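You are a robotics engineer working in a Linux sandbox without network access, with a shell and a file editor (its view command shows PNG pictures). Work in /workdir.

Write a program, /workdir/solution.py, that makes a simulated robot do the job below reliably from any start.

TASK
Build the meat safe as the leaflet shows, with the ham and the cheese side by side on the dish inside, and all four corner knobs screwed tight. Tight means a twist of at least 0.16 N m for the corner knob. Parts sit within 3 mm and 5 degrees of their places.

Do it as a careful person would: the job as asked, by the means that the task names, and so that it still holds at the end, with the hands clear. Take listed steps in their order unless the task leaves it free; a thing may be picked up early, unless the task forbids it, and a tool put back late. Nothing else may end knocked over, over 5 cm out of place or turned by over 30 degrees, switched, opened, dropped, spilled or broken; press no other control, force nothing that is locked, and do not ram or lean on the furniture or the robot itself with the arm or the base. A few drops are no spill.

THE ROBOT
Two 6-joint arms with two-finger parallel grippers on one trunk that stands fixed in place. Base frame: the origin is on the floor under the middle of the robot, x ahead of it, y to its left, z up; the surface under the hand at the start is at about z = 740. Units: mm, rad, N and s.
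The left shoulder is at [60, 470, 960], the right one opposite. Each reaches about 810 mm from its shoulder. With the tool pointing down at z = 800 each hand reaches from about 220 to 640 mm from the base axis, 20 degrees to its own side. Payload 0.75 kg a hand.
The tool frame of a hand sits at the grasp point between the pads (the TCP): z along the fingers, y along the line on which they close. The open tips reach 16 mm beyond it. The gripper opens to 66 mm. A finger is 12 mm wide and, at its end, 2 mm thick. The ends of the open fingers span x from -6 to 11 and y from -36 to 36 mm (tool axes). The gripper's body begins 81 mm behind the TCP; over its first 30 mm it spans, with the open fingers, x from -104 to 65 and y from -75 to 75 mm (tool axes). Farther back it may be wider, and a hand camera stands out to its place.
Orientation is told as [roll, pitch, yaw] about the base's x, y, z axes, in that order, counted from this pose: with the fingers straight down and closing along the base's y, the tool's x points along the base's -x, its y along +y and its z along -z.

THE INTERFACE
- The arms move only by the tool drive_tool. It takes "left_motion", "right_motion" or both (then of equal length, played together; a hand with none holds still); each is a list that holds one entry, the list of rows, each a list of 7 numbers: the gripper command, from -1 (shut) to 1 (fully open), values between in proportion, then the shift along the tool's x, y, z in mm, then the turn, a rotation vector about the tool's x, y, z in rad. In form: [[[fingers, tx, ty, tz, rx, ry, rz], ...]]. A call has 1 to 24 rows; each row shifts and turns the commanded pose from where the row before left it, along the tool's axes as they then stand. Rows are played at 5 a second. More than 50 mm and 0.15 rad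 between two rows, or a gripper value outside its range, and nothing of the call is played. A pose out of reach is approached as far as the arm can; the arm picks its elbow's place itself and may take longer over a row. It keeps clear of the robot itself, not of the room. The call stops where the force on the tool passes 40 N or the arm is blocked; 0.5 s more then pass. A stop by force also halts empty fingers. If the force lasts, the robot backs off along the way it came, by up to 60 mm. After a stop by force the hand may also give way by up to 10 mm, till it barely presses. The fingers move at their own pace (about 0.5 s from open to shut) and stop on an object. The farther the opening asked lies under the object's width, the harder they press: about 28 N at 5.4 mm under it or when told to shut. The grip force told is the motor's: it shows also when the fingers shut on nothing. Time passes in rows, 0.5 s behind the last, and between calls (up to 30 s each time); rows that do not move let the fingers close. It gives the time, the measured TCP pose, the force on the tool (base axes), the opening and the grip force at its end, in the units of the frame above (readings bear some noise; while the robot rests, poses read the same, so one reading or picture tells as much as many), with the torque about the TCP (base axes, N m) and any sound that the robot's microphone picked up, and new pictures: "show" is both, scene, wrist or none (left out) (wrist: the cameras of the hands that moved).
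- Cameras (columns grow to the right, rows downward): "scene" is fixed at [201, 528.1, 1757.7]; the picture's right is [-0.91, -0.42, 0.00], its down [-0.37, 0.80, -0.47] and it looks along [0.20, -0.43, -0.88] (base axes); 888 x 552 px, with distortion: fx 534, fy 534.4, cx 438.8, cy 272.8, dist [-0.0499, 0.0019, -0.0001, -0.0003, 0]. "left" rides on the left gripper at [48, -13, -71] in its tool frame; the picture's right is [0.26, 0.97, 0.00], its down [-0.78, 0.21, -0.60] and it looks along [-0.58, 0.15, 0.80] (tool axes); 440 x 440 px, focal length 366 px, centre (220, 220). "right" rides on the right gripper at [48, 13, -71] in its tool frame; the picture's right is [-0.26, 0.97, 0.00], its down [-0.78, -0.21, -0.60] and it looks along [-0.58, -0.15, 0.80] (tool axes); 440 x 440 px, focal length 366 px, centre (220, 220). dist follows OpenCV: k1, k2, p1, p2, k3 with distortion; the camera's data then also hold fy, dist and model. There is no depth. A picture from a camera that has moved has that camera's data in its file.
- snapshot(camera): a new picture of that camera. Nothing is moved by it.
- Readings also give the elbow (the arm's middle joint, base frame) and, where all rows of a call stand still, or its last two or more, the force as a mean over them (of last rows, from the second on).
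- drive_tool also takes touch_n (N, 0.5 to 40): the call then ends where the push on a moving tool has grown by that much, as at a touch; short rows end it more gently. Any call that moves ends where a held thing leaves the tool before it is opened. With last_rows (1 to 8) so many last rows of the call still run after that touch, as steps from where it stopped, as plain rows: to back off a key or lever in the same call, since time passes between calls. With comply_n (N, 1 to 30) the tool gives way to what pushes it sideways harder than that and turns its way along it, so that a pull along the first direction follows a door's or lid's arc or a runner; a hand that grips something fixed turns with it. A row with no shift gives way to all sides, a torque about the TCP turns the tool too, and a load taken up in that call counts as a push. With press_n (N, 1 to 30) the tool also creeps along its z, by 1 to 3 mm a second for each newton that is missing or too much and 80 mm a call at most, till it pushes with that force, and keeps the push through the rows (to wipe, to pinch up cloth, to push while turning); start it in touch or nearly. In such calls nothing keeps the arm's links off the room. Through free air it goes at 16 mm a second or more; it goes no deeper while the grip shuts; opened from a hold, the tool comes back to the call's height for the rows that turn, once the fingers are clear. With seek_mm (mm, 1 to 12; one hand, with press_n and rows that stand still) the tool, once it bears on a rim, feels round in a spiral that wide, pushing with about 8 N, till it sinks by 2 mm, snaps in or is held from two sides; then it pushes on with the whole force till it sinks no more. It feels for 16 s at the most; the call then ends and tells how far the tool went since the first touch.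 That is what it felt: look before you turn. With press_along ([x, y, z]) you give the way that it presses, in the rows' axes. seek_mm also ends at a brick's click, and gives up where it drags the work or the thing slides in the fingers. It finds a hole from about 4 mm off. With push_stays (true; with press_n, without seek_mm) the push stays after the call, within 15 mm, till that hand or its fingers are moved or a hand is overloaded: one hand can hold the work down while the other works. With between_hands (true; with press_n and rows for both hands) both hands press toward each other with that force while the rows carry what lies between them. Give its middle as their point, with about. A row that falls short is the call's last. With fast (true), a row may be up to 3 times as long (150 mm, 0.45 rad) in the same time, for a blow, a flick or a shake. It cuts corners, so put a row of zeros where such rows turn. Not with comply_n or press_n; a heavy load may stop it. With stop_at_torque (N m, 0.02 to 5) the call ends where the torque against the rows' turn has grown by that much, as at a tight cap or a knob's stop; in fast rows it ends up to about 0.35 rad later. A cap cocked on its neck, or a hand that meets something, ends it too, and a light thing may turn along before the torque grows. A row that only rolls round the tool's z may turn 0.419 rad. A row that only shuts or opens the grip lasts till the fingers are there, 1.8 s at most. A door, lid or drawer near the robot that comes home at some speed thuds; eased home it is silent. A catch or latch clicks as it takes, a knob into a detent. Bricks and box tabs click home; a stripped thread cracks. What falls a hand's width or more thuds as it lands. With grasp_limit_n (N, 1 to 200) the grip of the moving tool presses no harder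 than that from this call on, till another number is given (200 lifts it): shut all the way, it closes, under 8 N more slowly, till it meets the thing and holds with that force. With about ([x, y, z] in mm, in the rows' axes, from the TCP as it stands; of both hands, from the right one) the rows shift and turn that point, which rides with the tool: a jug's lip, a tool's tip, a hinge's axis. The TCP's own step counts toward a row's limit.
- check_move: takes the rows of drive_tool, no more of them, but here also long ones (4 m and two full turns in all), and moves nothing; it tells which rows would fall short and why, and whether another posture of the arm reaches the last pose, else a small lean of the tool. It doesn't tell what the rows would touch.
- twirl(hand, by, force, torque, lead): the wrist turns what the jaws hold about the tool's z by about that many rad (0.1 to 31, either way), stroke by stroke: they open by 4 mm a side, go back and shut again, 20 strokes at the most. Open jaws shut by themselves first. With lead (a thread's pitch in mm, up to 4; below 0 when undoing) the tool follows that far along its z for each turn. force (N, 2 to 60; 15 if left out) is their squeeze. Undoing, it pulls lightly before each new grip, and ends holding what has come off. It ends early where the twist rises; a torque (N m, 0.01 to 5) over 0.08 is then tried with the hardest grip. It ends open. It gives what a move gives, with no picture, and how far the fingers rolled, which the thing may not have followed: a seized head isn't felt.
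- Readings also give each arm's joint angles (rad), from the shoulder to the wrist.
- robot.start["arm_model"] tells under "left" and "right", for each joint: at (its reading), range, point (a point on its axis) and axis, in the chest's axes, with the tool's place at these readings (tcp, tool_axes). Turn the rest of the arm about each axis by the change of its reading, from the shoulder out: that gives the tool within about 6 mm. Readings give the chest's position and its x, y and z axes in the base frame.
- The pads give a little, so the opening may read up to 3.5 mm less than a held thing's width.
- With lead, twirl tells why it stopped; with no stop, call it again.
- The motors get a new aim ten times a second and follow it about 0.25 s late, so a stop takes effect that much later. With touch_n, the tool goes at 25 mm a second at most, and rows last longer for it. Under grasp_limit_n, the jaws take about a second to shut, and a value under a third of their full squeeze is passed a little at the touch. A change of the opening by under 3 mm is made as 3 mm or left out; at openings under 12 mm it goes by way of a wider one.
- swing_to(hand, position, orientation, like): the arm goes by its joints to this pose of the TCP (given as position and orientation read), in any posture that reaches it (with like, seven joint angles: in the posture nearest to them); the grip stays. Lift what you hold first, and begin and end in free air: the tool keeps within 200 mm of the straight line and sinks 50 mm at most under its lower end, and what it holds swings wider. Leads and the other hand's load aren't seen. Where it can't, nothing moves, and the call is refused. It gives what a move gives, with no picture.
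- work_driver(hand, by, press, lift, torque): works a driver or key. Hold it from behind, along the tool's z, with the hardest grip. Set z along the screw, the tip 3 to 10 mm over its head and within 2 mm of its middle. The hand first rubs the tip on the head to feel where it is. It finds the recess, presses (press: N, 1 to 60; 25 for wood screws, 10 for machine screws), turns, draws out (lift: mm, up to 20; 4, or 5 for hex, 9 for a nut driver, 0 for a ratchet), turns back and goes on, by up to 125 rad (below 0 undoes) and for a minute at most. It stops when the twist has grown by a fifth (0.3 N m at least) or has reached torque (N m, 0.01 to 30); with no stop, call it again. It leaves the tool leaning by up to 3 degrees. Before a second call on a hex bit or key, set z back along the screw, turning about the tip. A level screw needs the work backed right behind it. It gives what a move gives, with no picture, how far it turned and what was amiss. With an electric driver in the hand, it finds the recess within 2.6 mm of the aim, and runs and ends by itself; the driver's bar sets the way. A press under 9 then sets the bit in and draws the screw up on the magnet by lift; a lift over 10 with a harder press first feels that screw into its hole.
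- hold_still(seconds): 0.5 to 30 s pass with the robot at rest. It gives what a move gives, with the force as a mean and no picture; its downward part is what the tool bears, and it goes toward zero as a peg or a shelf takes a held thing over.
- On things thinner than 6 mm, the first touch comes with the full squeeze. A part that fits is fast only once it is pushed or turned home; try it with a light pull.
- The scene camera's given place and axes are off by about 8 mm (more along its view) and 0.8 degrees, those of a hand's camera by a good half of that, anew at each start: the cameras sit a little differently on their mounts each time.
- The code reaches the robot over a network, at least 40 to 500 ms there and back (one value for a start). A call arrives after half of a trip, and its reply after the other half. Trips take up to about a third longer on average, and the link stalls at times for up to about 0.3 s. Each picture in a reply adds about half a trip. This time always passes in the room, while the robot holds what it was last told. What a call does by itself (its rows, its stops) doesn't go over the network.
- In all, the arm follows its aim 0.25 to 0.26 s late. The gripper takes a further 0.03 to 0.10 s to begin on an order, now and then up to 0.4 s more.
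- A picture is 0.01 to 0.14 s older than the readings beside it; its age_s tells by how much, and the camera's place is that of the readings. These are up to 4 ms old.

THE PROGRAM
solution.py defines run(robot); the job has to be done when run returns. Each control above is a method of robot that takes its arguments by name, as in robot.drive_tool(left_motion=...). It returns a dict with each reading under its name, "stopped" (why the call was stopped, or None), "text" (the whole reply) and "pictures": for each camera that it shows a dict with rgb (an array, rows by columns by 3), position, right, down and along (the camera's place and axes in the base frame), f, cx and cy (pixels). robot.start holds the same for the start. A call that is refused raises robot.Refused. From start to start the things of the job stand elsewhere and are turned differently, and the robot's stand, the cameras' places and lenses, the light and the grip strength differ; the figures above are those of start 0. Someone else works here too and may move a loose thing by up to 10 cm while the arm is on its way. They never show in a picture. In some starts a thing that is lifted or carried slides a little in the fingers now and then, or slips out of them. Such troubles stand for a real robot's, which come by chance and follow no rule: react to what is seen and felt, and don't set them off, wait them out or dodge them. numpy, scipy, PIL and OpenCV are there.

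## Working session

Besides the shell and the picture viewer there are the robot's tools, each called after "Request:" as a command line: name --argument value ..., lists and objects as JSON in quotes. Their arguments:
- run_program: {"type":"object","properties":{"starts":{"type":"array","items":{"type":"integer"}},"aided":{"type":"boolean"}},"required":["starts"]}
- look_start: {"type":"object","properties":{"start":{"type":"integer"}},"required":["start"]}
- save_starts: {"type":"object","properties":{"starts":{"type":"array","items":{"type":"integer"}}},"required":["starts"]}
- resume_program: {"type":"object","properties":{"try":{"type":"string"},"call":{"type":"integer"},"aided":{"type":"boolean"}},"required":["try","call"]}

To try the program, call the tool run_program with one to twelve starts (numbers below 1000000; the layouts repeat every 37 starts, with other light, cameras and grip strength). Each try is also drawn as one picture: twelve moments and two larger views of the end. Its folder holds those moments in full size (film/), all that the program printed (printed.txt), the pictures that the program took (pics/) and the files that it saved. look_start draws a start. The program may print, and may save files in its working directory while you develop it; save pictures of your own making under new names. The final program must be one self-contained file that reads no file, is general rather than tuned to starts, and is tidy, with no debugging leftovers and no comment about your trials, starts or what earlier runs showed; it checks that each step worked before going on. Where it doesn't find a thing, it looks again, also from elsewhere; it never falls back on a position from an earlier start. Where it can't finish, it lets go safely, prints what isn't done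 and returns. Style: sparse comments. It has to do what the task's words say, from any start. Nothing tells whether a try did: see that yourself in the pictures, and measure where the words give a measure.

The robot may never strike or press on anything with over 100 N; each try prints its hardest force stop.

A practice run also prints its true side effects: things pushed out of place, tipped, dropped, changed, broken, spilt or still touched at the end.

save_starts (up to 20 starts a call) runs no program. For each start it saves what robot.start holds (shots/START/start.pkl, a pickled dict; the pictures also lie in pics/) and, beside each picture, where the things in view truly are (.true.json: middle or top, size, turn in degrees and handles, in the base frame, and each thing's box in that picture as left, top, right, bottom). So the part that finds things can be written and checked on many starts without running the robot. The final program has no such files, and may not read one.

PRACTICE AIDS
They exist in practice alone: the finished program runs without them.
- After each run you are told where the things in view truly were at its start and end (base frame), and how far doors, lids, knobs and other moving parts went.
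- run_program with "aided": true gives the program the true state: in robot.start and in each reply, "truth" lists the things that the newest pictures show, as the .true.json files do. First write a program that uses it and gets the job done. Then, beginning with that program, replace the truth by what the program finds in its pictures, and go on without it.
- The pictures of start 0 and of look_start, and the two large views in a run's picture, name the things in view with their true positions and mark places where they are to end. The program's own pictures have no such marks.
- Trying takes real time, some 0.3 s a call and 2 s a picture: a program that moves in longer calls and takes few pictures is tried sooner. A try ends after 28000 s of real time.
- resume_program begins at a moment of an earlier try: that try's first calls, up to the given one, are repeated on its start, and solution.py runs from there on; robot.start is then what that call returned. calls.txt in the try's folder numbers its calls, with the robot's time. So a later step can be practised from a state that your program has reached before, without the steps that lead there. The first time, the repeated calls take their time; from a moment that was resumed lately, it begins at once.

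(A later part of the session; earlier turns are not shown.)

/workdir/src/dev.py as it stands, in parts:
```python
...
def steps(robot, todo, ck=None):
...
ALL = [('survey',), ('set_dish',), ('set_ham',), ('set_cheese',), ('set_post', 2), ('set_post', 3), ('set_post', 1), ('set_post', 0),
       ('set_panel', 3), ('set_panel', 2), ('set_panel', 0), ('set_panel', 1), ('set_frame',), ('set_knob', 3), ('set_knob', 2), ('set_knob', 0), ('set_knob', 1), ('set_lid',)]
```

```bash
cd /workdir && cat src/85_job.py src/90_run.py src/dev.py
```

```text
# ---------------------------------------------------------------- the job

CORNER_NAMES = ("near left", "near right", "far right", "far left")
SIDE_NAMES = ("left", "near", "right", "far")
Sweep = collections.namedtuple("Sweep", "gain arm tilt first ahead last")


def on_knob(foot, heading, tilt):
    """The tool's pose with its pads on a knob."""
    return hand(foot + (KNOB_GRIP + tilt) * UP, heading, tilt) @ pose((0, 0, -7))


class Job(Hands):
    """The leaflet's steps. Places are given in the base's axes: x to the robot's left, y toward the robot."""

    def __init__(self, robot):
        super().__init__(robot)
        self.corners, self.sides, self.capped = {}, {}, {}

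    def set_dish(self):
        self.install([self.dish], [Seat(self.base, flat(0, 0, -RECESS, a), RECESS) for a in QUARTERS[::2]])

    def set_ham(self):
        spots = lambda x, *turns: [Seat(self.base, flat(x, 0, 0, a + turn)) for a in QUARTERS[::2] for turn in turns]
        self.install([self.ham], spots(35, 0), lambda: spots(-35, 0) + spots(-15, 0, 0.5, -0.5, 1, -1, np.pi / 2),
                     make_room=self.shelve_cheese)

    def shelve_cheese(self):
        """Gets a cheese that lies near the ham out of the way, into the top frame's opening; tells if it did."""
        near = norm((self.cheese.T - self.ham.T)[:2, 3]) < 200 and norm((self.cheese.T - self.frame.T)[:2, 3]) > 30
        return near and self.install([self.cheese], [Seat(None, self.frame.T @ flat(0, 0, -BOARD, a)) for a in ALL_ROUND])

    def set_cheese(self):
        self.install([self.cheese], [Seat(self.base, flat(-35.5, 0, 0, a)) for a in ALL_ROUND])

    def set_post(self, corner):
        def stopovers():
            holes = [(self.base, flat(x, y, 0)) for x, y in CORNERS] + [(self.post_rack, flat(x, 0, RACK_TOP)) for x in POST_ROW]
            return [Seat(support, T @ flat(0, 0, 0, a), TENON) for support, T in holes for a in QUARTERS
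                    if min(norm((support.T @ T - post.T)[:2, 3]) for post in self.posts) > 20]

        loose = [post for post in self.posts if post not in self.corners.values()]
        seat = Seat(self.base, flat(*CORNERS[corner], 0, np.pi + QUARTERS[corner]), TENON)
        self.corners[corner] = self.install(loose, [seat], stopovers)

    def set_panel(self, side):
        middle, guides = (CORNERS[side] + CORNERS[side - 1]) / 2, [self.corners[side], self.corners[(side - 1) % 4]]
        loose = [panel for panel in self.panels[side % 2::2] if panel not in self.sides.values()]
        seats = [Seat(self.base, flat(*middle, 0, QUARTERS[side] + a), POST_HEIGHT, guides) for a in QUARTERS[1::2]]
        self.sides[side] = self.install(loose, seats, handover=True)

    def set_frame(self):
        self.install([self.frame], [Seat(self.base, flat(0, 0, POST_HEIGHT + BOARD, a), STUD, self.posts) for a in QUARTERS[::2]])

    def sweep(self, knob):
        """The arm, tilt and span of headings with which the knob is turned in the fewest strokes."""
        foot, obstacles, options = knob.T[:3, 3], self.scenery(knob), []
        for arm, tilt in itertools.product(self.arms, np.arange(7) * 0.15):
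            def workable(heading):
                low, high = (arm.joints(raised(on_knob(foot, heading, tilt), z), 0.1) for z in (-THREAD, 3))
                return low is not None and high is not None and gap(arm.body(low)[:6], obstacles, 5) >= 5

            ahead = arm.heading(foot)
            ends = [list(itertools.takewhile(workable, ahead + side * np.arange(0, 2.85, 0.1))) for side in (1, -1)]
            if all(ends) and arm.joints(behind(on_knob(foot, ahead, tilt), 30), 0.03) is not None:
                gain = (ends[0][-1] - ends[1][-1]) * (1 - 0.6 * tilt) - norm(foot - arm.shoulder) / 1000
                options.append(Sweep(gain, arm, tilt, ends[0][-1], ahead, ends[1][-1]))
        if not options:
            raise Failed("a corner knob is out of reach")
        return max(options, key=lambda sweep: sweep.gain)

    def orbit(self, sweep, foot, heading, free=True):
        """Swings the tool round the upright axis through foot."""
        arm = sweep.arm
        start = sweep.ahead + wrap(yaw_of(arm.tool() @ flat(0, 0, 0, np.pi / 2)) - np.pi / 2 - sweep.ahead)
        if sweep.tilt:
            headings = np.linspace(start, heading, int(abs(heading - start) / 0.135) + 2)[1:]
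            arm.follow([self.reach(arm, on_knob(foot, h, sweep.tilt)) for h in headings], free=free)
        else:
            arm.roll(start - heading)

    def stroke(self, sweep, knob, twists, turn):
        """Grips the knob and turns it by what turn() says, as far as the sweep goes; notes the twists felt."""
        arm, heading = sweep.arm, sweep.first
        grasp = lambda: on_knob(knob.T[:3, 3], heading, sweep.tilt)
        self.orbit(sweep, knob.T[:3, 3], heading)
        fit([self.look(arm)], [resting([knob], 1.5, 0, height=0.05)], self.world, FINE)
        for _ in range(3):
            if norm((arm.tool() - grasp())[:3, 3]) > 1.7:
                self.creep(arm, grasp())
        arm.jaws(0, rest=4)
        if abs(arm.width - knob.shape.width + 1) > 3:
            raise Again("a corner knob was not between the fingers")
        miss = (arm.tool() - grasp())[:3, 3]
        foot = knob.T[:3, 3] + (miss[2] - PITCH) * UP
        if not sweep.tilt:
            arm.follow([self.reach(arm, raised(arm.tool(), -PITCH))], free=False)
        n = len(twists)
        while turn() and heading - turn() > sweep.last - 0.01 and norm((arm.tool() - grasp())[:2, 3] - miss[:2]) < 3.5:
            heading -= turn()
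            self.orbit(sweep, foot, heading, free=False)
            twists.append(arm.twist)
        note('   stroke', np.round(twists[n:], 2), 'miss', miss, 'drift', (arm.tool() - grasp())[:3, 3] - miss, 'grip', LAST['reply'][arm.side + '_gripper_force'])
        knob.T = raised(knob.T, -min(PITCH * (sweep.first - heading) / 2 / np.pi, self.knob_gap(knob)))
        arm.jaws(knob.shape.opening)

    def screw_down(self, sweep, knob):
        """Spins the knob nearly down, then feels it home; gives the twist that it bears."""
        def gently():
            firm = np.array(twists) > 0.15
            return 0 if firm.sum() > 5 or np.sum(np.array(twists) > 0.28) > 1 else 0.1 if firm[-2:].any() else 0.3

        spin, twists = 2 * np.pi * (self.knob_gap(knob) / PITCH - 0.6), []
        count = int(np.ceil(spin / (sweep.first - sweep.last)))
        for k in range(count):
            self.stroke(sweep, knob, twists, lambda: spin / count * (len(twists) <= k))
            if max(twists, default=0) > 0.2:
                break
        for _ in range(10):
            if gently():
                self.stroke(sweep, knob, twists, gently)
        return np.mean(sorted(twists)[-2:]) - np.median([0.06] + [twist for twist in twists if twist < 0.13])

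    def knob_gap(self, knob):
        return apply(inv(self.frame.T), knob.T[:3, 3])[2]

    def tighten(self, knob, seat):
        knob.T = raised(knob.T, THREAD - self.knob_gap(knob))
        for _ in range(5):
            sweep = self.sweep(knob)
            arm, twist, start = sweep.arm, 0.0, on_knob(knob.T[:3, 3], sweep.ahead, sweep.tilt)
            note('SWEEP', arm.side, round(sweep.tilt, 2), round(sweep.first - sweep.last, 1), 'call', CALLS[0])
            try:
                self.park(self.other(arm))
                arm.opening = knob.shape.opening
                self.go(arm, behind(start, 30))
                fit([self.look(arm)], [resting([knob], 2, 0, height=0.05)], self.world, WIDE)
                arm.move(behind(on_knob(knob.T[:3, 3], sweep.ahead, sweep.tilt), 3), step=6)
                twist = self.screw_down(sweep, knob)
                self.orbit(sweep, knob.T[:3, 3], sweep.ahead)
                arm.move(behind(arm.tool(), 30), step=6)
            except Again as trouble:
                note('TROUBLE', trouble)
                arm.jaws(knob.shape.opening, rest=4)
                self.withdraw(arm)
            views = [self.look(arm)] + self.observe([self.other(arm)], surface([knob]), 230, 0.5)
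            if self.study(views, knob, (1, 1, 2, 0.003, 0.003, 0), knob.T, [(0, 0, z, 0, 0, 0) for z in (0, 3, -3, 6)], seat) < 0.4:
                return False
            note('   twist', round(twist, 3), 'gap', round(self.knob_gap(knob), 2))
            if twist > TIGHT + 0.02 and self.knob_gap(knob) < 1.8:
                return True
        raise Failed("a corner knob does not get tight")

    def set_knob(self, corner):
        def stopovers():
            ledge = [flat(x, y, POST_HEIGHT + BOARD) for x, y in ((-96, 0), (-35, 71), (35, 71), (-35, -71))]
            return [Seat(self.base, T @ flat(0, 0, 0, a)) for T in ledge for a in QUARTERS]

        loose = [knob for knob in self.knobs if knob not in self.capped.values()]
        place = flat(*CORNERS[corner], POST_HEIGHT + BOARD + THREAD)
        seats = [Seat(self.base, place @ flat(0, 0, 0, a), STUD - BOARD - THREAD, [self.corners[corner]]) for a in ALL_ROUND]
        for _ in range(2):
            knob = self.install(loose, seats, stopovers)
            if self.tighten(knob, seats[0]):
                self.capped[corner] = knob
                return
            knob.T, knob.on, loose = flat(*knob.T[:2, 3], TABLE), None, [knob]
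            self.locate(knob)
        raise Failed("a corner knob is not on its stud")

    def set_lid(self):
        self.install([self.lid], [Seat(self.base, flat(0, 0, POST_HEIGHT + BOARD, a), 6.0, self.posts) for a in QUARTERS[::2]])


def run(robot):
    job = Job(robot)
    steps = [("finding the parts", job.survey), ("the dish", job.set_dish), ("the ham", job.set_ham), ("the cheese", job.set_cheese),
             *((f"the {CORNER_NAMES[k]} post", partial(job.set_post, k)) for k in (2, 3, 1, 0)),
             *((f"the {SIDE_NAMES[k]} panel", partial(job.set_panel, k)) for k in (3, 2, 0, 1)),
             ("the top frame", job.set_frame),
             *((f"the {CORNER_NAMES[k]} knob", partial(job.set_knob, k)) for k in (3, 2, 0, 1)),
             ("the lid", job.set_lid)]
    try:
        while steps:
            steps[0][1]()
            steps.pop(0)
        print("The meat safe is built.")
    except Failed as failure:
        print(f"Stopped because {failure}. Not done: {', '.join(name for name, _ in steps)}.")
    finally:
        job.clear()


# ---------------------------------------------------------------- dev
import pickle, time, os, io, sys, traceback
np.set_printoptions(suppress=True, precision=2, linewidth=170)
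LOG = open('log.txt', 'w')
def note(*a, **k): print(*a, **k, file=LOG, flush=True)
def deg(T): return untwist(T) * (1, 1, 1, 57.3, 57.3, 57.3)
VIEWS = []
CALLS = [0]
LAST = {}
_call = Rig.call
def call(self, control, **a):
    r = _call(self, control, **a)
    CALLS[0] += 1
    LAST['reply'] = r
    if r.get('stopped'): note('   STOP', CALLS[0], control, r['stopped'])
    return r
Rig.call = call
_look = Rig.look
def look(self, arm):
    v = _look(self, arm)
    names = [f.name for f in traceback.extract_stack()[:-1] if f.name not in ('observe', 'run', '<module>', 'wrapped')]
    VIEWS.append(dict(rgb=v.rgb, T=v.T, side=arm.side, q=arm.q.copy(), tag='/'.join(names[-2:]), call=CALLS[0], truth=LAST['reply'].get('truth'),
                      hands=[(a.tool(), a.width) for a in self.arms], mount=arm.mount, errors=arm.errors.copy(), blockers=v.blockers,
                      things=[(t.name, t.shape.solid[0, 0, 4], t.T.copy()) for t in self.world]))
    v.index = len(VIEWS) - 1
    return v
Rig.look = look
SERVO = []
_follow = Arm.follow
def follow(self, way, rest=0, free=True):
    rec = dict(side=self.side, q0=self.q.copy(), cmd0=self.cmd.copy(), way=np.array(way), rest=rest, free=free, held=self.held and self.held.name, synced=self.synced, bias=self.bias.copy(), band=self.band.copy(),
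               who=traceback.extract_stack()[-2].name, call=CALLS[0])
    _follow(self, way, rest, free)
    SERVO.append(dict(rec, q=self.q.copy(), cmd=self.cmd.copy(), force=self.force.copy()))
Arm.follow = follow
def dump():
    pickle.dump(SERVO, open('servo.pkl', 'wb'))
    pickle.dump(VIEWS, open('views.pkl', 'wb'))
def show(T): return f"{T[:3,3].round(1)} yaw {np.degrees(yaw_of(T)):.1f} lean {np.degrees(lean_of(T)):.1f}"
class _P(pickle.Pickler):
    def persistent_id(self, o):
        if isinstance(o, type) and globals().get(o.__name__) is o: return o.__name__
        if o is LAST.get('robot'): return 'ROBOT'
class _U(pickle.Unpickler):
    def persistent_load(self, k): return LAST.get('robot') if k == 'ROBOT' else globals()[k]
def save(job, name):
    _P(open(f'ck_{name}.pkl', 'wb')).dump((job, CALLS[0])); note(f'CHECKPOINT {name} call {CALLS[0]} cpu {time.process_time():.0f}')
def restore(path):
    LAST['robot0'] = type('R', (), dict(start=pickle.load(open('/workdir/shots/0/start.pkl', 'rb'))))
    job, CALLS[0] = _U(open(path, 'rb')).load()
    for k, v in Job(LAST['robot0']).__dict__.items(): job.__dict__.setdefault(k, v)
    for name in ('dish', 'ham', 'cheese', 'frame', 'lid'): getattr(job, name).shape = globals()[name + '_shape']()
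    for k in job.knobs: k.shape = knob_shape()
    for t in job.world:
        t.__dict__.setdefault('doubt', 0.0); t.__dict__.setdefault('origin', None); t.shape.__dict__.setdefault('girth', None); t.shape.grasps = [Grasp(*g) for g in getattr(t.shape, 'grasps', [])]
        t.shape.__dict__.setdefault('wobble', 1.0); t.shape.foot = (t.shape.solid[:, 2, 4] - t.shape.solid[:, 2, 3]).max()
    return job

def steps(robot, todo, ck=None):
    LAST['robot'] = robot
    job = restore(ck) if ck else Job(robot)
    try:
        if ck:
            job.call('hold_still', seconds=0.5)
            for a in job.arms: a.lose_sync()
        for step in todo:
            getattr(job, step[0])(*step[1:])
            save(job, '_'.join(map(str, step)))
        job.clear()
        print('DONE calls', CALLS[0])
    except Failed as e: print('FAILED', step, e); note('FAILED', e); traceback.print_exc(file=LOG); LOG.flush(); job.clear()
    finally:
        dump()
ALL = [('survey',), ('set_dish',), ('set_ham',), ('set_cheese',), ('set_post', 2), ('set_post', 3), ('set_post', 1), ('set_post', 0),
       ('set_panel', 3), ('set_panel', 2), ('set_panel', 0), ('set_panel', 1), ('set_frame',), ('set_knob', 3), ('set_knob', 2), ('set_knob', 0), ('set_knob', 1), ('set_lid',)]
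```

```bash
cd /workdir && cat src/40_parts.py src/60_rig.py
```

```text
# ---------------------------------------------------------------- the parts

WOOD = (0.0, 1.5, -1.5)
GREEN = (-1.6, 1.6, 0.0)
RED = (1.5, -1.5, 0.0)
YELLOW = (0.5, 0.7, -1.2)
STEEL = (-0.6, 0.0, 1.0)
WHITE = (0.1, 0.3, 0.6)
BASE_TOP = 28.6
RECESS = 3.0
POST_HEIGHT = 124.0
TENON = 14.0
STUD = 24.0
BOARD = 12.0
THREAD = 5.9
PITCH = 1.0
TIGHT = 0.16
KNOB_GRIP = 15.5
RACK_TOP = 22.0
CORNERS = np.array([(97.0, 72.0), (-97.0, 72.0), (-97.0, -72.0), (97.0, -72.0)])
QUARTERS = np.arange(4) * np.pi / 2
LEANS = (0, 0.15, -0.15, 0.28, -0.28, 0.38, -0.38)
ALL_ROUND = np.arange(16) * np.pi / 8
POST_ROW = (-90, -30, 30, 90)
PANEL_ROW = (-72, -24, 24, 72)
STUD_BODY = turned((2.9, POST_HEIGHT), (2.9, POST_HEIGHT + STUD - 1), (2.0, POST_HEIGHT + STUD))


def slab(half_x, half_y, low, high, x=0.0, y=0.0):
    return (x - half_x, y - half_y, low), (x + half_x, y + half_y, high)


def walls(half_x, half_y, width, low, high):
    return [slab(half_x, width / 2, low, high, y=side * (half_y - width / 2)) for side in (-1, 1)] + \
           [slab(width / 2, half_y, low, high, x=side * (half_x - width / 2)) for side in (-1, 1)]


def along_walls(half_x, half_y, z, corner):
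    """Places to take a tray or frame by a side; the middle of a long side is best."""
    offsets = lambda half: np.linspace(corner - half, half - corner, 5)
    return [((d, side * half_y, z), yaw, (d / 35) ** 2) for yaw in QUARTERS[::2] for side in (-1, 1) for d in offsets(half_x)] + \
           [((side * half_x, d, z), yaw, 1 + (d / 35) ** 2) for yaw in QUARTERS[1::2] for side in (-1, 1) for d in offsets(half_y)]


def all_round(z):
    """Places to take a round thing: across its middle, or with the fingertips if it lies far off."""
    return [(rot_z(yaw) @ (-short, 0, z + short / 2), yaw, short / 4) for yaw in np.arange(32) * np.pi / 16 for short in (0, 7)]


def level(outline, z):
    return np.c_[outline, np.full(len(outline), z)]


def base_shape():
    """Origin: middle of the top face, x along its length."""
    body = [slab(115, 90, -BASE_TOP, -RECESS), *walls(115, 90, 38, -BASE_TOP, 0)]
    mouth = slab(79, 54, -RECESS, 6)  # Edges in here would be taken for those of the recess.
    s = Shape(WOOD, boxes(*body), boxes(*body, mouth), top=BRIGHT)
    s.rim(rectangle(115, 90), 0, step=6, trim=8)
    for x, y in CORNERS:
        s.rim(rectangle(8.25, 8.25, x, y)[::-1], 0, step=3, trim=1.5)
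    return s


def frame_shape():
    """Origin: middle of the top face."""
    s = Shape(WOOD, boxes(*walls(115, 90, 37.3, -BOARD, 0)), top=BRIGHT)
    s.rim(rectangle(115, 90), 0, step=6, trim=8)
    s.rim(rectangle(77.7, 52.7)[::-1], 0, step=6, trim=3)
    for x, y in CORNERS:
        s.rim(circle(3.8, 8, x, y)[::-1], 0, trim=0)
    s.tips = level(CORNERS, -BOARD)
    s.hold(37.3, 56, along_walls(96.3, 71.3, 7, 40))
    return s


def post_shape():
    """Origin: middle of the shoulder above the tenon; the grooves face +x and +y."""
    tenon = slab(7.5, 7.5, -TENON, 0)
    core = [((*low, 0), (*high, POST_HEIGHT)) for low, high in
            (((-13, -13), (6, 6)), ((-13, -13), (13, -4)), ((-13, -13), (-4, 13)), ((4, 4), (13, 13)))]
    s = Shape(WOOD, boxes(tenon, slab(13, 13, 0, POST_HEIGHT), slab(3, 3, POST_HEIGHT, POST_HEIGHT + STUD)),
              boxes(tenon, *core, slab(2.2, 2.2, POST_HEIGHT + 1, POST_HEIGHT + STUD - 1)), top=BRIGHT)
    section = np.array([(13, -13), (13, -4), (6, -4), (6, 4), (13, 4), (13, 13),
                        (4, 13), (4, 6), (-4, 6), (-4, 13), (-13, 13), (-13, -13)], float)
    s.rim(section, POST_HEIGHT, crease=0, step=2.5)
    s.rim(section, 0, facing=-1, crease=-1, step=2.5)
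    s.uprights(section, 1, POST_HEIGHT - 1)
    s.rim(rectangle(7.5, 7.5), -TENON, facing=-1, crease=-1, step=2.5, trim=2)
    s.uprights(rectangle(7.5, 7.5), 2 - TENON, 0, step=2.5)
    s.hull(STUD_BODY, STEEL, 20)
    s.tips = level(rectangle(8.5, 8.5), -TENON)
    s.hold(26, 44, [((0, 0, z), yaw, (106 - z) / 100) for z in (106, 90) for yaw in QUARTERS], rise=TENON + 25)
    return s


def panel_shape(half, border=15.0):
    """Origin: middle of the lower edge, x along it."""
    bars = [slab(half, 3, z, z + border) for z in (0, POST_HEIGHT - border)] + \
           [slab(border / 2, 3, 0, POST_HEIGHT, x=side * (half - border / 2)) for side in (-1, 1)]
    s = Shape(GREEN, boxes(slab(half, 3, 0, POST_HEIGHT)), boxes(*bars), pure=True)
    s.rim(rectangle(half, 3), POST_HEIGHT, crease=0, step=5)
    s.rim(rectangle(half, 3), 0, facing=-1, crease=-1, step=5)
    s.uprights(rectangle(half, 3), 1, POST_HEIGHT - 1, crease=-1)
    s.tips = level(rectangle(half, 4), 0)
    s.hold(6, 26, [((x, 0, POST_HEIGHT - 6), yaw, (x / 45) ** 2) for x in np.arange(-4, 5) * 13.0 if abs(x) < half - 24
                   for yaw in QUARTERS[::2]], rise=40)
    return s


def lid_shape():
    """Origin: middle of the underside of its flange."""
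    s = Shape(GREEN, boxes(slab(83, 58, 0, 8), slab(77, 52, -6, 0), slab(11, 11, 8, 32)), pure=True)
    s.rim(rectangle(83, 58), 8, crease=-1, step=5, trim=5)
    s.rim(rectangle(83, 58), 0, facing=-1, crease=-1, step=5, trim=5)
    for x in (-39.8, 39.8):
        s.rim(rectangle(27.8, 43, x)[::-1], 8, crease=-1, step=6, trim=3)
    s.tips = level(rectangle(77, 52), -6)
    s.hold(22, 46, all_round(28.5), core=slice(0, 2))
    s.girth = level(rectangle(83, 58), -1)
    return s


def dish_shape():
    """Origin: middle of the foot."""
    s = Shape(WHITE, boxes(slab(72, 47, 0, 3), *walls(75, 50, 3, 0, 18)), boxes(slab(71, 46, 0, 17)))
    s.rim(rectangle(75, 49.7), 17, crease=-1, trim=13)
    s.rim(rectangle(74, 49), 0.5, facing=-1, crease=-1, trim=13)
    s.tips = level(rectangle(70, 45), 0)
    s.hold(3, 18, along_walls(73.5, 48.5, 23, 26), leans=LEANS)
    s.girth = level(rectangle(75, 50), 8)
    return s


def round_shape(tint, pure, *profile):
    """Origin: middle of the foot."""
    radius, height = np.max(profile, axis=0)
    s = Shape(tint, boxes(slab(radius, radius, 0, height)), boxes(slab(0.6 * radius, 0.6 * radius, 1, height - 1)), pure)
    s.hull(turned(*profile), tint)
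    s.tips = level(circle(0.7 * radius, 4), 0)
    s.round = True
    return s


def cheese_shape():
    s = round_shape(YELLOW, True, (24.8, 0), (26.5, 3), (26.5, 31), (23.4, 36))
    s.hold(53, 66, all_round(27), force=5, core=slice(0))
    s.wobble, s.girth = 0.25, level(circle(26.5, 12), 22)
    return s


def knob_shape():
    s = round_shape(WHITE, False, (12, 0), (12.2, 17), (8, 21))
    s.hold(24.5, 42, [(rot_z(yaw) @ (-3, 0, KNOB_GRIP + 6), yaw, 0) for yaw in ALL_ROUND], tilts=TILTS[:8], core=slice(0))
    s.wobble = 0.05
    return s


def ham_shape():
    """Origin: middle of the foot, y along its length, the fat toward +x."""
    s = Shape(RED, boxes(slab(25, 37, 0, 35)), boxes(slab(15, 26, 2, 33)), pure=True)
    body = np.array([(a * (x - inset), b * (y - inset), z) for inset, z in ((2.5, 0), (0, 5), (0, 33), (2.5, 38))
                     for a in (-1, 1) for b in (-1, 1) for x, y in ((24.5, 32), (20.5, 36))])
    s.hull(body, np.where(body[:, :1] > 0, np.where(np.abs(body[:, 1:2]) < 33, BRIGHT, 0), RED))
    s.line((15.5, -31, 38), (15.5, 31, 38), UP, (0.2, 0, -1), -1)
    s.tips = level(rectangle(22, 34), 0)
    s.hold(50, 66, [((0, y, z), yaw, abs(y) / 8 + (z - 29) / 4) for y, z in ((0, 29), (-10, 29), (10, 29), (-20, 33), (20, 33))
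                    for yaw in QUARTERS[1::2]], force=5, leans=LEANS, skews=(0, 0.2, -0.2), squares=0.45)
    s.wobble, s.girth = 0.4, level(rectangle(24.5, 36), 25)
    return s


def rack_shape(half_x, half_y, height):
    """Origin: middle of the foot."""
    s = Shape(WOOD, boxes(slab(half_x, half_y, 0, height)), top=BRIGHT)
    s.rim(rectangle(half_x, half_y), height, trim=6)
    return s


def post_row_shape():
    """The post rack with the studs of its four posts, which stand out better than wood on wood."""
    s = rack_shape(115, 25, RACK_TOP)
    for x in POST_ROW:
        s.hull(STUD_BODY + (x, 0, RACK_TOP), STEEL, 16)
        s.opaque = np.concatenate([s.opaque, boxes(slab(13, 13, RACK_TOP, RACK_TOP + POST_HEIGHT - 1, x))])
    return s


# ---------------------------------------------------------------- moving about and looking

FURNITURE = boxes(((-400, -1500, 500), (1500, 1500, TABLE)), ((-400, -250, 500), (110, 250, 1800)))
ROOM = 22.0


class Rig:
    """Both arms among the things on the table."""

    def __init__(self, robot):
        self.robot = robot
        self.left, self.right = self.arms = [Arm(self, side) for side in ("left", "right")]
        self.world = []
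        self.keep_out = boxes()
        self.rng = np.random.default_rng(0)

    def call(self, control, **arguments):
        try:
            reply = getattr(self.robot, control)(**arguments)
        except self.robot.Refused as refusal:
            raise Again(f"{control} was refused: {refusal}") from None
        for arm in self.arms:
            if arm.side + "_position" in reply:
                arm.read(reply)
                if arm.held:
                    arm.held.T = arm.tool() @ arm.held.grip
        return reply

    def other(self, arm):
        return self.right if arm is self.left else self.left

    def nearest_arm(self, point):
        return min(self.arms, key=lambda arm: norm(arm.shoulder - point))

    def look(self, arm):
        for _ in range(3):
            before = arm.tool()
            picture = self.call("snapshot", camera=arm.side)["pictures"][arm.side]
            if norm(untwist(inv(before) @ arm.tool()) * (1, 1, 1, 200, 200, 200)) < 0.5:
                break
        return View(picture, arm)

    def scenery(self, *skip):
        return np.concatenate([FURNITURE, self.keep_out, solid(t for t in self.world if t not in skip)])

    def obstacles(self, arm, *skip):
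        return np.concatenate([self.scenery(arm.held, *skip), self.other(arm).body(), self.other(arm).reserved])

    def route(self, arm, goal, least=ROOM):
        """Joint angles, row by row, of a free way to the joint angles goal; None if none is found."""
        obstacles = self.obstacles(arm)
        load = moved(arm.held.grip, arm.held.shape.solid) if arm.held else None
        ends = [(arm.tool(q)[:3, 3], gap(arm.body(q, load=load), obstacles)) for q in (arm.q, goal)]

        def leg(a, b, wanted):
            length = np.abs(b - a) @ (450, 500, 450, 170, 220, 90) + 1e-6
            way, t, room = [], 0.0, gap(arm.body(a, load=load), obstacles)
            while t < 1:
                t = min(1.0, t + min(np.clip(room, 14, 36 if arm.held else 55) / length, 0.13 / (np.abs(b - a).max() + 1e-6)))
                way.append(a + (b - a) * t)
                room = gap(arm.body(way[-1], load=load), obstacles)
                here = arm.tool(way[-1])[:3, 3]
                if room < min([wanted] + [start - 1 + 0.15 * max(0, norm(here - place) - 25) for place, start in ends]):
                    return None
            return way

        def above(q, height):
            found = arm.joints(raised(arm.tool(q), height))
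            return q - (0, height / 500, 0, 0, 0, 0) if found is None else found

        def detours():
            yield []
            for height in (50, 100, 170):
                yield from ([above(arm.q, height)], [above(goal, height)], [above(arm.q, height), above(goal, height)])
            for _ in range(100):
                vias = [above(arm.q + (goal - arm.q) * t, self.rng.uniform(0, 200)) for t in np.sort(self.rng.random(2))]
                yield [np.clip(q + self.rng.normal(size=6) * (0.2, 0.2, 0.15, 0.2, 0.2, 0.3), LOW, HIGH) for q in vias]

        for wanted in (ROOM, least):
            for vias in detours():
                way = [arm.q]
                for stop in vias + [goal]:
                    part = leg(way[-1], stop, wanted)
                    if part is None:
                        break
                    way += part
                else:
                    return way[1:]
            if wanted == least:
                return None

    def travel(self, arm, goal, rest=1):
        way = self.route(arm, goal, ROOM / 2)
        if way is None:
            raise Again(f"the {arm.side} arm finds no free way")
        arm.sync()
        arm.follow(way, rest)

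    def park(self, arm):
        side = np.sign(arm.shoulder[1])
        goal = arm.joints(hand((290, 430 * side, 1090), -0.2 * side))
        if np.abs(goal - arm.q).max() > 0.1:
            self.travel(arm, goal, rest=0)

    def viewpoints(self, arms, points, distance, slope, taken):
        """Arms and joint angles from which the points show, seen at about this slope and unlike the views taken."""
        target, options = points.mean(0), []
        seen = np.array([(v.T[:3, 3] - target) / norm(v.T[:3, 3] - target) for v in taken]).reshape(-1, 3)
        for arm, far, yaw, tilt, roll in itertools.product(arms, (1, 1.3, 1.7, 2.2, 2.8), np.arange(16) * np.pi / 8,
                                                           (-0.6, -0.3, 0, 0.25, 0.5, 0.75), (-0.45, 0, 0.45)):
            T = aimed(arm, target, distance * far, yaw, tilt, roll)
            q = arm.joints(T, 0.1)
            if q is not None:
                eye = apply(T, arm.mount[:3, 3])
                sight = (eye - target) / norm(eye - target)
                alike = np.clip(np.abs(seen @ sight).max(initial=0) - 0.6, 0, 1) / 0.4
                cost = 2 * (far - 1) + 2 * abs(np.arcsin(sight[2]) - slope) + 3 * alike ** 2 + 0.2 * np.abs(q - arm.q).sum()
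                options.append((cost, arm, q, eye))
        options.sort(key=lambda o: o[0])
        covers = {arm: np.concatenate([opaque(self.world), self.other(arm).body()]) for arm in arms}
        obstacles = {arm: self.obstacles(arm) for arm in arms}
        ranked = []
        for cost, arm, q, eye in options:
            if len(ranked) >= 4 and cost > ranked[3][0]:
                break
            if gap(arm.body(q, OPEN), obstacles[arm]) > ROOM + 3:
                ranked.append((cost + 6 * hidden(points, eye, covers[arm]).mean(), arm, q))
                ranked.sort(key=lambda o: o[0])
        return [(arm, q) for _, arm, q in ranked[:4]]

    def observe(self, arms, points, distance, slope=1.0, count=1, taken=()):
        """Takes count pictures of the points from different sides."""
        views = []
        for _ in range(count):
            for arm, q in self.viewpoints(arms, np.atleast_2d(points), distance, slope, list(taken) + views):
                way = self.route(arm, q)
                if way:
                    arm.sync()
                    arm.opening = OPEN
                    arm.follow(way, rest=1)
                    views.append(self.look(arm))
                    break
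        return views
```

```bash
cd /workdir && cat src/70_survey.py e8.py exp14.py; cat mk.sh final.py
```

```text
# ---------------------------------------------------------------- finding the parts

def surface(things):
    """A few points just above the things, to aim at."""
    B = solid(things)
    return B[:, :, 3] + np.outer(np.abs(B[:, 2, :3]) * B[:, :, 4] @ np.ones(3) + 2, UP)


def match(views, things, centre, half, yaws, step, world, riders=()):
    """Puts the things, as one body, where the views show them best; gives the share of their edges found there."""
    body = list(things) + list(riders)
    start = [shifted(t.T, np.r_[centre[:2] - np.mean([t.T[:2, 3] for t in things], axis=0), 0]) for t in body]
    middle = pose(np.mean([T[:3, 3] for T in start[:len(things)]], axis=0))
    others = [t for t in world if t not in body]
    best = 0.0, [t.T for t in body]
    for t, T in zip(body, start):
        t.T = T
    for motion in scan(views, things, middle, half, yaws, step, 5):
        for t, T in zip(body, start):
            t.T = motion @ T
        share = np.mean(fit(views, [resting(body, 10, 0.2, motion @ middle)], others, WIDE, LOOSE, riders)[:len(things)])
        if share > best[0] and gap(solid(body), solid(t for t in others if t is not body[0].on)) > -10:
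            best = share, [t.T for t in body]
    for t, T in zip(body, best[1]):
        t.T = T
    return best[0]


class Bench(Rig):
    """Knows where the parts are."""

    def __init__(self, robot):
        super().__init__(robot)
        post, knob = post_shape(), knob_shape()
        self.base = Thing("base", base_shape(), flat(400, 0, TABLE + BASE_TOP, np.pi / 2))
        self.dish, self.ham, self.cheese = (Thing(name, shape(), flat(0, 0, TABLE)) for name, shape in
                                            (("dish", dish_shape), ("ham", ham_shape), ("cheese", cheese_shape)))
        self.post_rack = Thing("post rack", post_row_shape(), flat(0, 0, TABLE))
        self.posts = [Thing("post", post, flat(x, 0, TABLE + RACK_TOP), self.post_rack) for x in POST_ROW]
        self.panel_rack = Thing("panel rack", rack_shape(55, 94, 25), flat(0, 0, TABLE))
        self.panels = [Thing("panel", shape, flat(0, y, TABLE + 8), self.panel_rack)
                       for y, shape in zip(PANEL_ROW, [panel_shape(65), panel_shape(90)] * 2)]
        self.frame = Thing("top frame", frame_shape(), flat(0, 0, TABLE + BOARD))
        self.knobs = [Thing("knob", knob, flat(0, 0, TABLE)) for _ in range(4)]
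        self.lid = Thing("lid", lid_shape(), flat(0, 0, TABLE + 6))

    def free_arms(self):
        return [arm for arm in self.arms if not arm.held]

    def group(self, support):
        return [support] + [t for t in self.world if t.on is support]

    def find_base(self):
        self.keep_out = boxes(((150, -900, TABLE), (900, 900, 915)), ((700, -900, TABLE), (900, 900, 1100)))
        for spot in ((400, 0), (400, 150), (400, -150), (500, 0), (300, 0)):
            arm = self.left if spot[1] >= 0 else self.right
            for view in self.observe([arm], (*spot, TABLE + BASE_TOP), 430, 1.3):
                best = 0.75, None
                middle = pose((*spot, TABLE + BASE_TOP))
                for motion in scan([view], [Thing("base", self.base.shape, middle)], middle, 200, rad(np.arange(0, 180, 4)), 8, 6):
                    trial = Thing("base", self.base.shape, motion @ middle)
                    share = fit([view], [resting([trial], 10, 0.1)], [], WIDE, (15, 15, 15, 0.05, 0.05, 0.05))[0]
                    if share > best[0] and trial.found > 100:
                        best = share, trial.T
                if best[1] is not None:
                    self.base.T = flat(*best[1][:3, 3], np.pi / 2 + wrap(yaw_of(best[1]) - np.pi / 2, np.pi))
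                    return
            self.park(arm)
        raise Failed("the base is not to be seen")

    def calibrate(self):
        """The readings are some degrees off: learns by how much from pictures of the base."""
        x, y = self.base.T[:2, 3]
        self.keep_out = boxes(((150, y + 110, TABLE), (900, 900, 915)), ((150, -900, TABLE), (900, 900, 800)),
                              ((x + 300, -900, TABLE), (900, 900, 1050)))
        sightings = []
        for arm in self.arms:
            self.park(self.other(arm))
            for q in calibration_poses(arm, self.base, 10, self.obstacles(arm)):
                self.travel(arm, q, rest=2)
                view = self.look(arm)
                trial = Thing("base", self.base.shape, self.base.T)
                known = sum(s[0] is arm for s in sightings)
                for motion in scan([view], [trial], trial.T, 90 if known < 3 else 30, rad(np.arange(-12, 13, 3)), 5):
                    seen = sighting(view, Thing("base", trial.shape, motion @ trial.T))
                    if seen:
                        sightings.append(seen)
                        solve_calibration(self.arms, self.base, sightings)
                        break
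            if sum(s[0] is arm for s in sightings) < 6:
                raise Failed(f"the {arm.side} camera does not make out the base")
        misses = solve_calibration(self.arms, self.base, sightings)
        solve_calibration(self.arms, self.base, [s for s, miss in zip(sightings, misses) if miss < max(5, 2.5 * np.median(misses))])
        self.world.append(self.base)
        self.misses = misses

    def find(self, things, spot, half, yaws, step, distance, views=None, riders=(), arms=None):
        """Searches round spot till the things are made out in two pictures, one of which shows all of them."""
        views, start = [] if views is None else views, [t.T for t in [*things, *riders]]
        height, checks = surface(things)[:, 2].mean(), 0
        offsets = [(0, 0), (0, 0), (0, -1), (0, 1), (-1, 0), (1, 0), (0, 0)]
        while offsets:
            for thing, T in zip([*things, *riders], start):
                thing.T = T
            share = len(views) > 1 and match(views[-5:], things, np.array(spot), half, yaws, step, self.world, riders)
            note('   find', things[0].name, len(views), round(share, 2), show(things[0].T))
            if share > 0.6:
                points = np.vstack([apply(t.T, t.shape.seen_from(apply(inv(t.T), views[-1].T[:3, 3]))[:, :3]) for t in things])
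                if checks == 2 or any(view.shows(view.project(points)[0]).mean() > 0.97 for view in views[-5:]):
                    self.world += [t for t in things if t not in self.world]
                    return views
                aim, checks = (points.min(0) + points.max(0)) / 2, checks + 1
            else:
                aim = np.r_[np.add(spot, np.multiply(offsets.pop(0), half) * 0.7), height]
            arm = min(arms or self.free_arms(), key=lambda a: norm(a.shoulder - aim))
            if norm(self.other(arm).tool()[:2, 3] - aim[:2]) < 330 and not self.other(arm).held and not arms:
                self.park(self.other(arm))
            views += self.observe([arm], aim, distance * (1 + 0.2 * checks), 1.1, taken=views[-1:])
        for thing, T in zip([*things, *riders], start):
            thing.T = T
        raise Failed(f"the {things[0].name} is not to be seen")

    def survey(self):
        for arm in self.arms:
            arm.swing(arm.joints(hand((290, 430 * np.sign(arm.shoulder[1]), 1090))))
        for left in (2, 1, 0):
            try:
                self.find_base()
                self.calibrate()
                break
            except Failed:
                if not left:
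                    raise
        near = lambda x, y: self.base.T[:2, 3] + (x, y)
        turns = lambda whole, step: rad(np.arange(0, whole, step))
        self.find([self.frame], near(0, -290), 120, turns(180, 4), 8, 400)
        self.find([self.lid], near(280, -410), 190, turns(180, 6), 8, 380)
        views = None
        for knob in self.knobs:
            views = self.find([knob], near(10, -440), (230, 200), [0], 4, 380, views)
        views = self.find([self.cheese], near(210, -200), 200, [0], 6, 380)
        self.find([self.ham], near(200, -150), 200, turns(360, 20), 7, 350, views)
        self.find([self.dish], near(200, 50), 150, turns(180, 6), 8, 350)
        views = self.find([self.post_rack], near(80, 190), (150, 110), turns(180, 4), 5, 300)
        self.post_rack.shape = rack_shape(115, 25, RACK_TOP)
        for post, x in zip(self.posts, POST_ROW):
            post.T = self.post_rack.T @ flat(x, 0, RACK_TOP)
        self.world += self.posts
        self.find(self.panels + [self.panel_rack], near(40, 340), 170, turns(360, 6), 8, 330)
        views += self.observe([self.left], surface(self.posts), 230, 1.0, 2, views)
        for post in self.posts:
            self.orient(post, views)
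        self.keep_out = moved(pose((*near(305, 0), TABLE), rot_y(-np.pi / 4)), boxes(((0, -215, -200), (400, 215, 0))))

    def orient(self, post, views):
        """Finds which way the post's grooves face."""
        start, tried = post.T, []
        for turn in QUARTERS:
            post.T = start @ flat(0, 0, 0, turn)
            tried.append((fit(views, [resting([post], 2, 0.03)], self.world, FINE, LOOSE)[0], post.T))
        post.T = max(tried, key=lambda t: t[0])[1]
        note('orient', np.round([t[0] for t in tried], 2))
from off import *
from t3 import setup, desc
import time
def trial(j, thing, seats, stops):
    for it in range(6):
        t0 = time.time()
        p = choose(j, [thing], seats, stops)
        if not p.arm: p = choose(j, [thing], seats, j.clearings(thing))
        if p.arm: print('   plan', desc(p), round(time.time() - t0)); return
        arm = j.nearest_arm(thing.T[:3, 3]); t1 = time.time()
        plan = lambda push: push_postures(arm, thing, *push, j.scenery(thing))
        P = pushes(arm, thing, solid(t for t in j.world if t is not thing))
        push = next(filter(plan, P), None)
        if push is None: print('   no push', len(P)); return
        Q = plan(push); T = arm.tool(Q[0])
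        thing.T = push[2][-1]
        print('   push', push[0], push[1], len(push[2]), 'tilt %.2f' % np.arccos(-T[2, 2]), show(thing.T), round(norm((thing.T[:3, 3] - arm.shoulder)[:2])), round(t1 - t0), round(time.time() - t1))
def ham(j):
    j.dish.T = j.base.T @ flat(0, 0, -3); j.dish.on = j.base; j.cheese.T = j.frame.T @ flat(0, 0, -12)
    spots = lambda x, *turns: [Seat(j.base, flat(x, 0, 0, a + turn)) for a in QUARTERS[::2] for turn in turns]
    print('ham', show(j.ham.T), round(norm((j.ham.T[:3, 3] - j.right.shoulder)[:2])))
    trial(j, j.ham, spots(35, 0), spots(-35, 0) + spots(-15, 0, 0.5, -0.5, 1, -1, np.pi / 2))
if __name__ == '__main__':
    for s, d in ((17, 0), (17, 7), (31, 0), (31, 7)):
        j = setup(s); j.ham.T = shifted(j.ham.T, (d * .8, d * .6, 0)); ham(j)
    for x in (820, 840):
      for yaw in (22, 0, 60, 90):
        j = setup(29); j.world = [j.base, j.lid]; j.lid.T = flat(x, -473, 746, rad(yaw)); print('lid', x, yaw)
        trial(j, j.lid, [Seat(j.base, flat(0, 0, 136, a), 6.0) for a in QUARTERS[::2]], [])

def run(robot):
    steps(robot, ALL[2:4], '/workdir/runs/030_start17/ck_set_dish.pkl')
#!/bin/bash
cd /workdir; cat src/[1-9]*.py src/dev.py $1 > solution.py; python3 -c "import ast;ast.parse(open('solution.py').read())"
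# builds the final solution.py (no dev code)
import glob, re, ast
s=''.join(open(f).read() for f in sorted(glob.glob('src/[1-9]*.py')))
out=[l for l in s.split('\n') if not re.match(r'\s*(note\(|self\.misses = |n = len\(twists\))', l)]
s='\n'.join(out)
ast.parse(s)
for w in ('note(','CALLS','LAST','deg(','show(','.index for'): assert w not in s,w
open('solution.py','w').write(s)
print(len(out),'lines; longest',max(map(len,out)))
```

```bash
cd /workdir && cat > exp16.py <<'E'

def run(robot):
    steps(robot, ALL[2:4], '/workdir/runs/036_start100/ck_set_dish.pkl')
E
./mk.sh exp16.py; ls runs | tail -20; cat src/30_vision.py | sed -n 1,140p
```

```text
031_start22
031_start9
032_start17
033_start17
034_start17
035_start17
036_start100
036_start101
036_start102
036_start103
036_start104
036_start106
036_start107
036_start108
036_start109
036_start110
036_start111
036_start112
037_start100
038_start111


# ---------------------------------------------------------------- seeing

BRIGHT = np.array([0.45, 0.45, 0.1])
TILTS = (0, 0.2, 0.35, 0.5, 0.6, 0.7, 0.8, 0.9, -0.2, -0.35, -0.5, -0.6, -0.7)
UP = np.array([0.0, 0.0, 1.0])
FINGER_OUTLINE = np.array([(x, y, z) for z, half, thick in ((17, 7, 4), (-30, 18, 22), (-62, 26, 34))
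                           for x in (-half, half) for y in (-1, thick)], float)
Grasp = collections.namedtuple("Grasp", "cost pose entry doubt", defaults=[None, 0.0])


class Shape:
    """Sample points on a part's edges, with boxes for the room it takes (solid) and for what it hides (opaque).

    An edge point has a place, a direction, the normals of its two faces, a flag for when both faces show (1 the
    first is the brighter, 0 either may be, -1 no edge is seen) and a tint: the colour that the part has more of
    than its surroundings. Pure parts are seen by that colour alone.
    """

    def __init__(self, tint, solid, opaque=None, pure=False, top=None):
        self.tint, self.pure = np.array(tint, float), pure
        self.top = self.tint if top is None else top
        self.solid, self.opaque = solid, solid if opaque is None else opaque
        self.edges = np.zeros((0, 16))
        self.hulls = []
        self.round, self.wobble, self.girth = False, 1.0, None
        self.foot = (solid[:, 2, 4] - solid[:, 2, 3]).max()

    def hold(self, width, opening, spots, force=200, rise=30, tilts=TILTS, leans=(0,), skews=(0,), squares=1.0, core=slice(None)):
        """Lists the grasps at the spots (place, heading, cost). A tool that leans or is askew squares the part by the given share."""
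        self.width, self.opening, self.force, self.rise, self.grasps = width, opening, force, rise, []
        for (place, yaw, cost), tilt, lean, skew in itertools.product(spots, tilts, leans, skews):
            G = hand(place, yaw, tilt)
            pivot = pose((*apply(G, (0, 0, 8))[:2], place[2] - 12))
            entry = pivot @ flat(0, 0, 0, skew) @ twist(np.r_[0, 0, 0, lean * np.cross(UP, G[:3, 1])]) @ inv(pivot) @ G
            if lean:
                entry = raised(entry, max(0, 3 - gap(moved(entry, fingers(opening)), boxes(((-300, -300, -99), (300, 300, 0))))))
            if gap(moved(entry, GRIPPER), self.solid) > 4 and gap(moved(entry, fingers(opening)), self.solid[core]) > 0.5:
                cost += 2 * tilt ** 2 + 0.3 * (tilt < 0) + 5 * abs(lean) + 4 * abs(skew)
                self.grasps.append(Grasp(cost, blend(entry, G, squares), entry, np.hypot(lean, skew) * (1 - squares) / 2))
        self.grasps.sort(key=lambda g: g.cost)

    def line(self, a, b, first, second, crease, step=4.0, trim=1.0):
        a, b = np.array(a, float), np.array(b, float)
        length = norm(b - a)
        count = max(1, round((length - 2 * trim) / step))
        t = trim + (np.arange(count) + 0.5) / count * (length - 2 * trim)
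        d = (b - a) / length
        tint = self.top if first[2] > 0.9 else self.tint
        rows = np.hstack([a + t[:, None] * d, np.tile(np.r_[d, first, second, crease, tint], (count, 1))])
        self.edges = np.vstack([self.edges, rows])

    def rim(self, outline, z, facing=1, crease=1, step=4.0, trim=1.0):
        """outline runs anticlockwise round solid material, clockwise round a hole."""
        for a, b in zip(outline, np.roll(outline, -1, 0)):
            out = np.array([b[1] - a[1], a[0] - b[0], 0]) / norm(b - a)
            self.line((*a, z), (*b, z), facing * UP, out, crease, step, trim)

    def uprights(self, outline, low, high, crease=0, step=6.0):
        for before, a, after in zip(np.roll(outline, 1, 0), outline, np.roll(outline, -1, 0)):
            faces = [np.array([d[1], -d[0], 0]) / norm(d) for d in (a - before, after - a)]
            self.line((*a, low), (*a, high), *faces, crease, step)

    def hull(self, points, tint, count=48):
        """A rounded part of the shape, whose outline depends on where it is seen from."""
        self.hulls.append((points, np.broadcast_to(tint, points.shape), count))

    def seen_from(self, eye):
        rows = [self.edges]
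        for body, tints, count in self.hulls:
            rays = body - eye
            axes = np.linalg.svd(rays.mean(0)[None])[2]
            order = cv2.convexHull((rays @ axes[1:].T / (rays @ axes[:1].T)).astype(np.float32), returnPoints=False)[:, 0]
            ring = body[order]
            sides = np.roll(ring, -1, 0) - ring
            ends = np.cumsum(norm(sides, axis=1))
            marks = np.arange(0.5, count) / count * ends[-1]
            k = np.searchsorted(ends, marks)
            along = sides[k] / norm(sides[k], axis=1)[:, None]
            points = ring[k] + sides[k] + along * (marks - ends[k])[:, None]
            front = (eye - points) / norm(eye - points, axis=1)[:, None]
            out = np.cross(along, front)
            out *= (np.sign((out * (points - ring.mean(0))).sum(1)) / norm(out, axis=1))[:, None]
            rows.append(np.c_[points, along, front, out - 0.3 * front, -np.ones(count), tints[order[k]]])
        return np.vstack(rows)


def turned(*profile):
    """Points on a round body with these radii and heights."""
    return np.vstack([np.c_[circle(radius, 32), np.full(32, z)] for radius, z in profile])


def rectangle(half_x, half_y, x=0.0, y=0.0):
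    return np.array([(1, -1), (1, 1), (-1, 1), (-1, -1)]) * (half_x, half_y) + (x, y)


def circle(radius, count=16, x=0.0, y=0.0):
    a = np.arange(count) * 2 * np.pi / count
    return np.c_[np.cos(a), np.sin(a)] * radius / np.cos(np.pi / count) + (x, y)


class Thing:
    """A part at the pose T. It stands on another thing, or on the table; grip is its pose in the hand that holds it."""

    def __init__(self, name, shape, T, on=None):
        self.name, self.shape, self.T, self.on = name, shape, T, on
        self.grip, self.origin, self.doubt = None, None, 0.0


class View:
    """A hand camera's picture with the camera's calibrated pose."""

    def __init__(self, picture, arm):
        self.rgb, self.arm, self.q = picture["rgb"], arm, arm.q.copy()
        self.f, self.centre = picture["f"], np.array([picture["cx"], picture["cy"]]) - 0.5
        self.size = np.array(self.rgb.shape[1::-1])
        self.image = cv2.GaussianBlur(self.rgb.astype(np.float32), (0, 0), 0.7)
        self.T = arm.tool() @ arm.mount
        self.blockers = arm.rig.other(arm).body()
        self.carried = {a.held: (a, a.tool()) for a in arm.rig.arms if a.held}
        self.free = np.ones(self.rgb.shape[:2], np.uint8)
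        for side in (-1, 1):
            finger = apply(arm.tool(), (FINGER_OUTLINE + (0, arm.width / 2, 0)) * (1, side, 1))
            cv2.fillConvexPoly(self.free, cv2.convexHull(self.project(finger)[0].astype(np.int32)), 0)

    def undo(self, thing):
        """The motion that takes a held thing back to where it was when the picture was taken."""
        arm, then = self.carried.get(thing, (None, None))
        return then @ inv(arm.tool()) if arm and arm.held is thing else np.eye(4)

    def project(self, points, T=None):
        local = apply(inv(self.T if T is None else T), points)
        return local[..., :2] / np.maximum(local[..., 2:], 1) * self.f + self.centre, local

    def shows(self, uv):
        inside = np.all((uv > 3) & (uv < self.size - 4), axis=-1)
        at = np.clip(uv + 0.5, 0, self.size - 1).astype(int)
        return inside & (self.free[at[..., 1], at[..., 0]] > 0)
```

Request:
resume_program --try "036_start100" --call 133

```text
start 100: the program ran to its end; ended at 549 s after 126 calls; force stops 0; side effects: none; picture: runs/039_start100/film.png
truly, at the start (base frame, mm): safe base middle [379.0, 90.0, 754.0], turned -86.0 degrees; larder dish middle [560.0, 118.0, 749.0], turned -90.0 degrees; piece of ham middle [577.0, -83.0, 759.0], turned -164.0 degrees; small cheese middle [697.0, -140.0, 758.0], turned 162.0 degrees; corner post middle [308.0, 257.0, 829.0], turned -90.0 degrees; corner post middle [368.0, 257.0, 829.0], turned -180.0 degrees; corner post middle [428.0, 257.0, 829.0], turned -90.0 degrees; corner post middle [488.0, 258.0, 829.0], turned 0.0 degrees; long mesh panel middle [440.0, 507.0, 810.0], turned -7.0 degrees; short mesh panel middle [434.0, 460.0, 810.0], turned -7.0 degrees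; long mesh panel middle [428.0, 412.0, 810.0], turned -7.0 degrees; short mesh panel middle [422.0, 365.0, 810.0], turned -7.0 degrees; top frame middle [405.0, -171.0, 746.0], turned -93.0 degrees; mesh lid middle [749.0, -307.0, 759.0], turned 4.0 degrees; corner knob middle [380.0, -339.0, 750.0], turned -85.0 degrees; corner knob middle [304.0, -430.0, 750.0], turned -53.0 degrees
truly, at the end (base frame, mm): safe base middle [379.0, 90.0, 754.0], turned -86.0 degrees; larder dish middle [380.0, 90.0, 774.0], turned 94.0 degrees; piece of ham middle [378.0, 123.0, 788.0], turned 94.0 degrees; small cheese middle [382.0, 53.0, 787.0], turned -114.0 degrees; corner post middle [308.0, 257.0, 829.0], turned -90.0 degrees; corner post middle [428.0, 257.0, 829.0], turned -90.0 degrees; corner post middle [488.0, 258.0, 829.0], turned 0.0 degrees; long mesh panel middle [440.0, 507.0, 810.0], turned -7.0 degrees; short mesh panel middle [434.0, 460.0, 810.0], turned -7.0 degrees; long mesh panel middle [428.0, 412.0, 810.0], turned -7.0 degrees; short mesh panel middle [422.0, 365.0, 810.0], turned -7.0 degrees; top frame middle [405.0, -171.0, 746.0], turned -93.0 degrees; mesh lid middle [749.0, -307.0, 759.0], turned 4.0 degrees; corner knob middle [380.0, -339.0, 750.0], turned -85.0 degrees; corner knob middle [304.0, -430.0, 750.0], turned -53.0 degrees; corner knob middle [443.0, -368.0, 750.0], turned 157.0 degrees
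DONE calls 259
```

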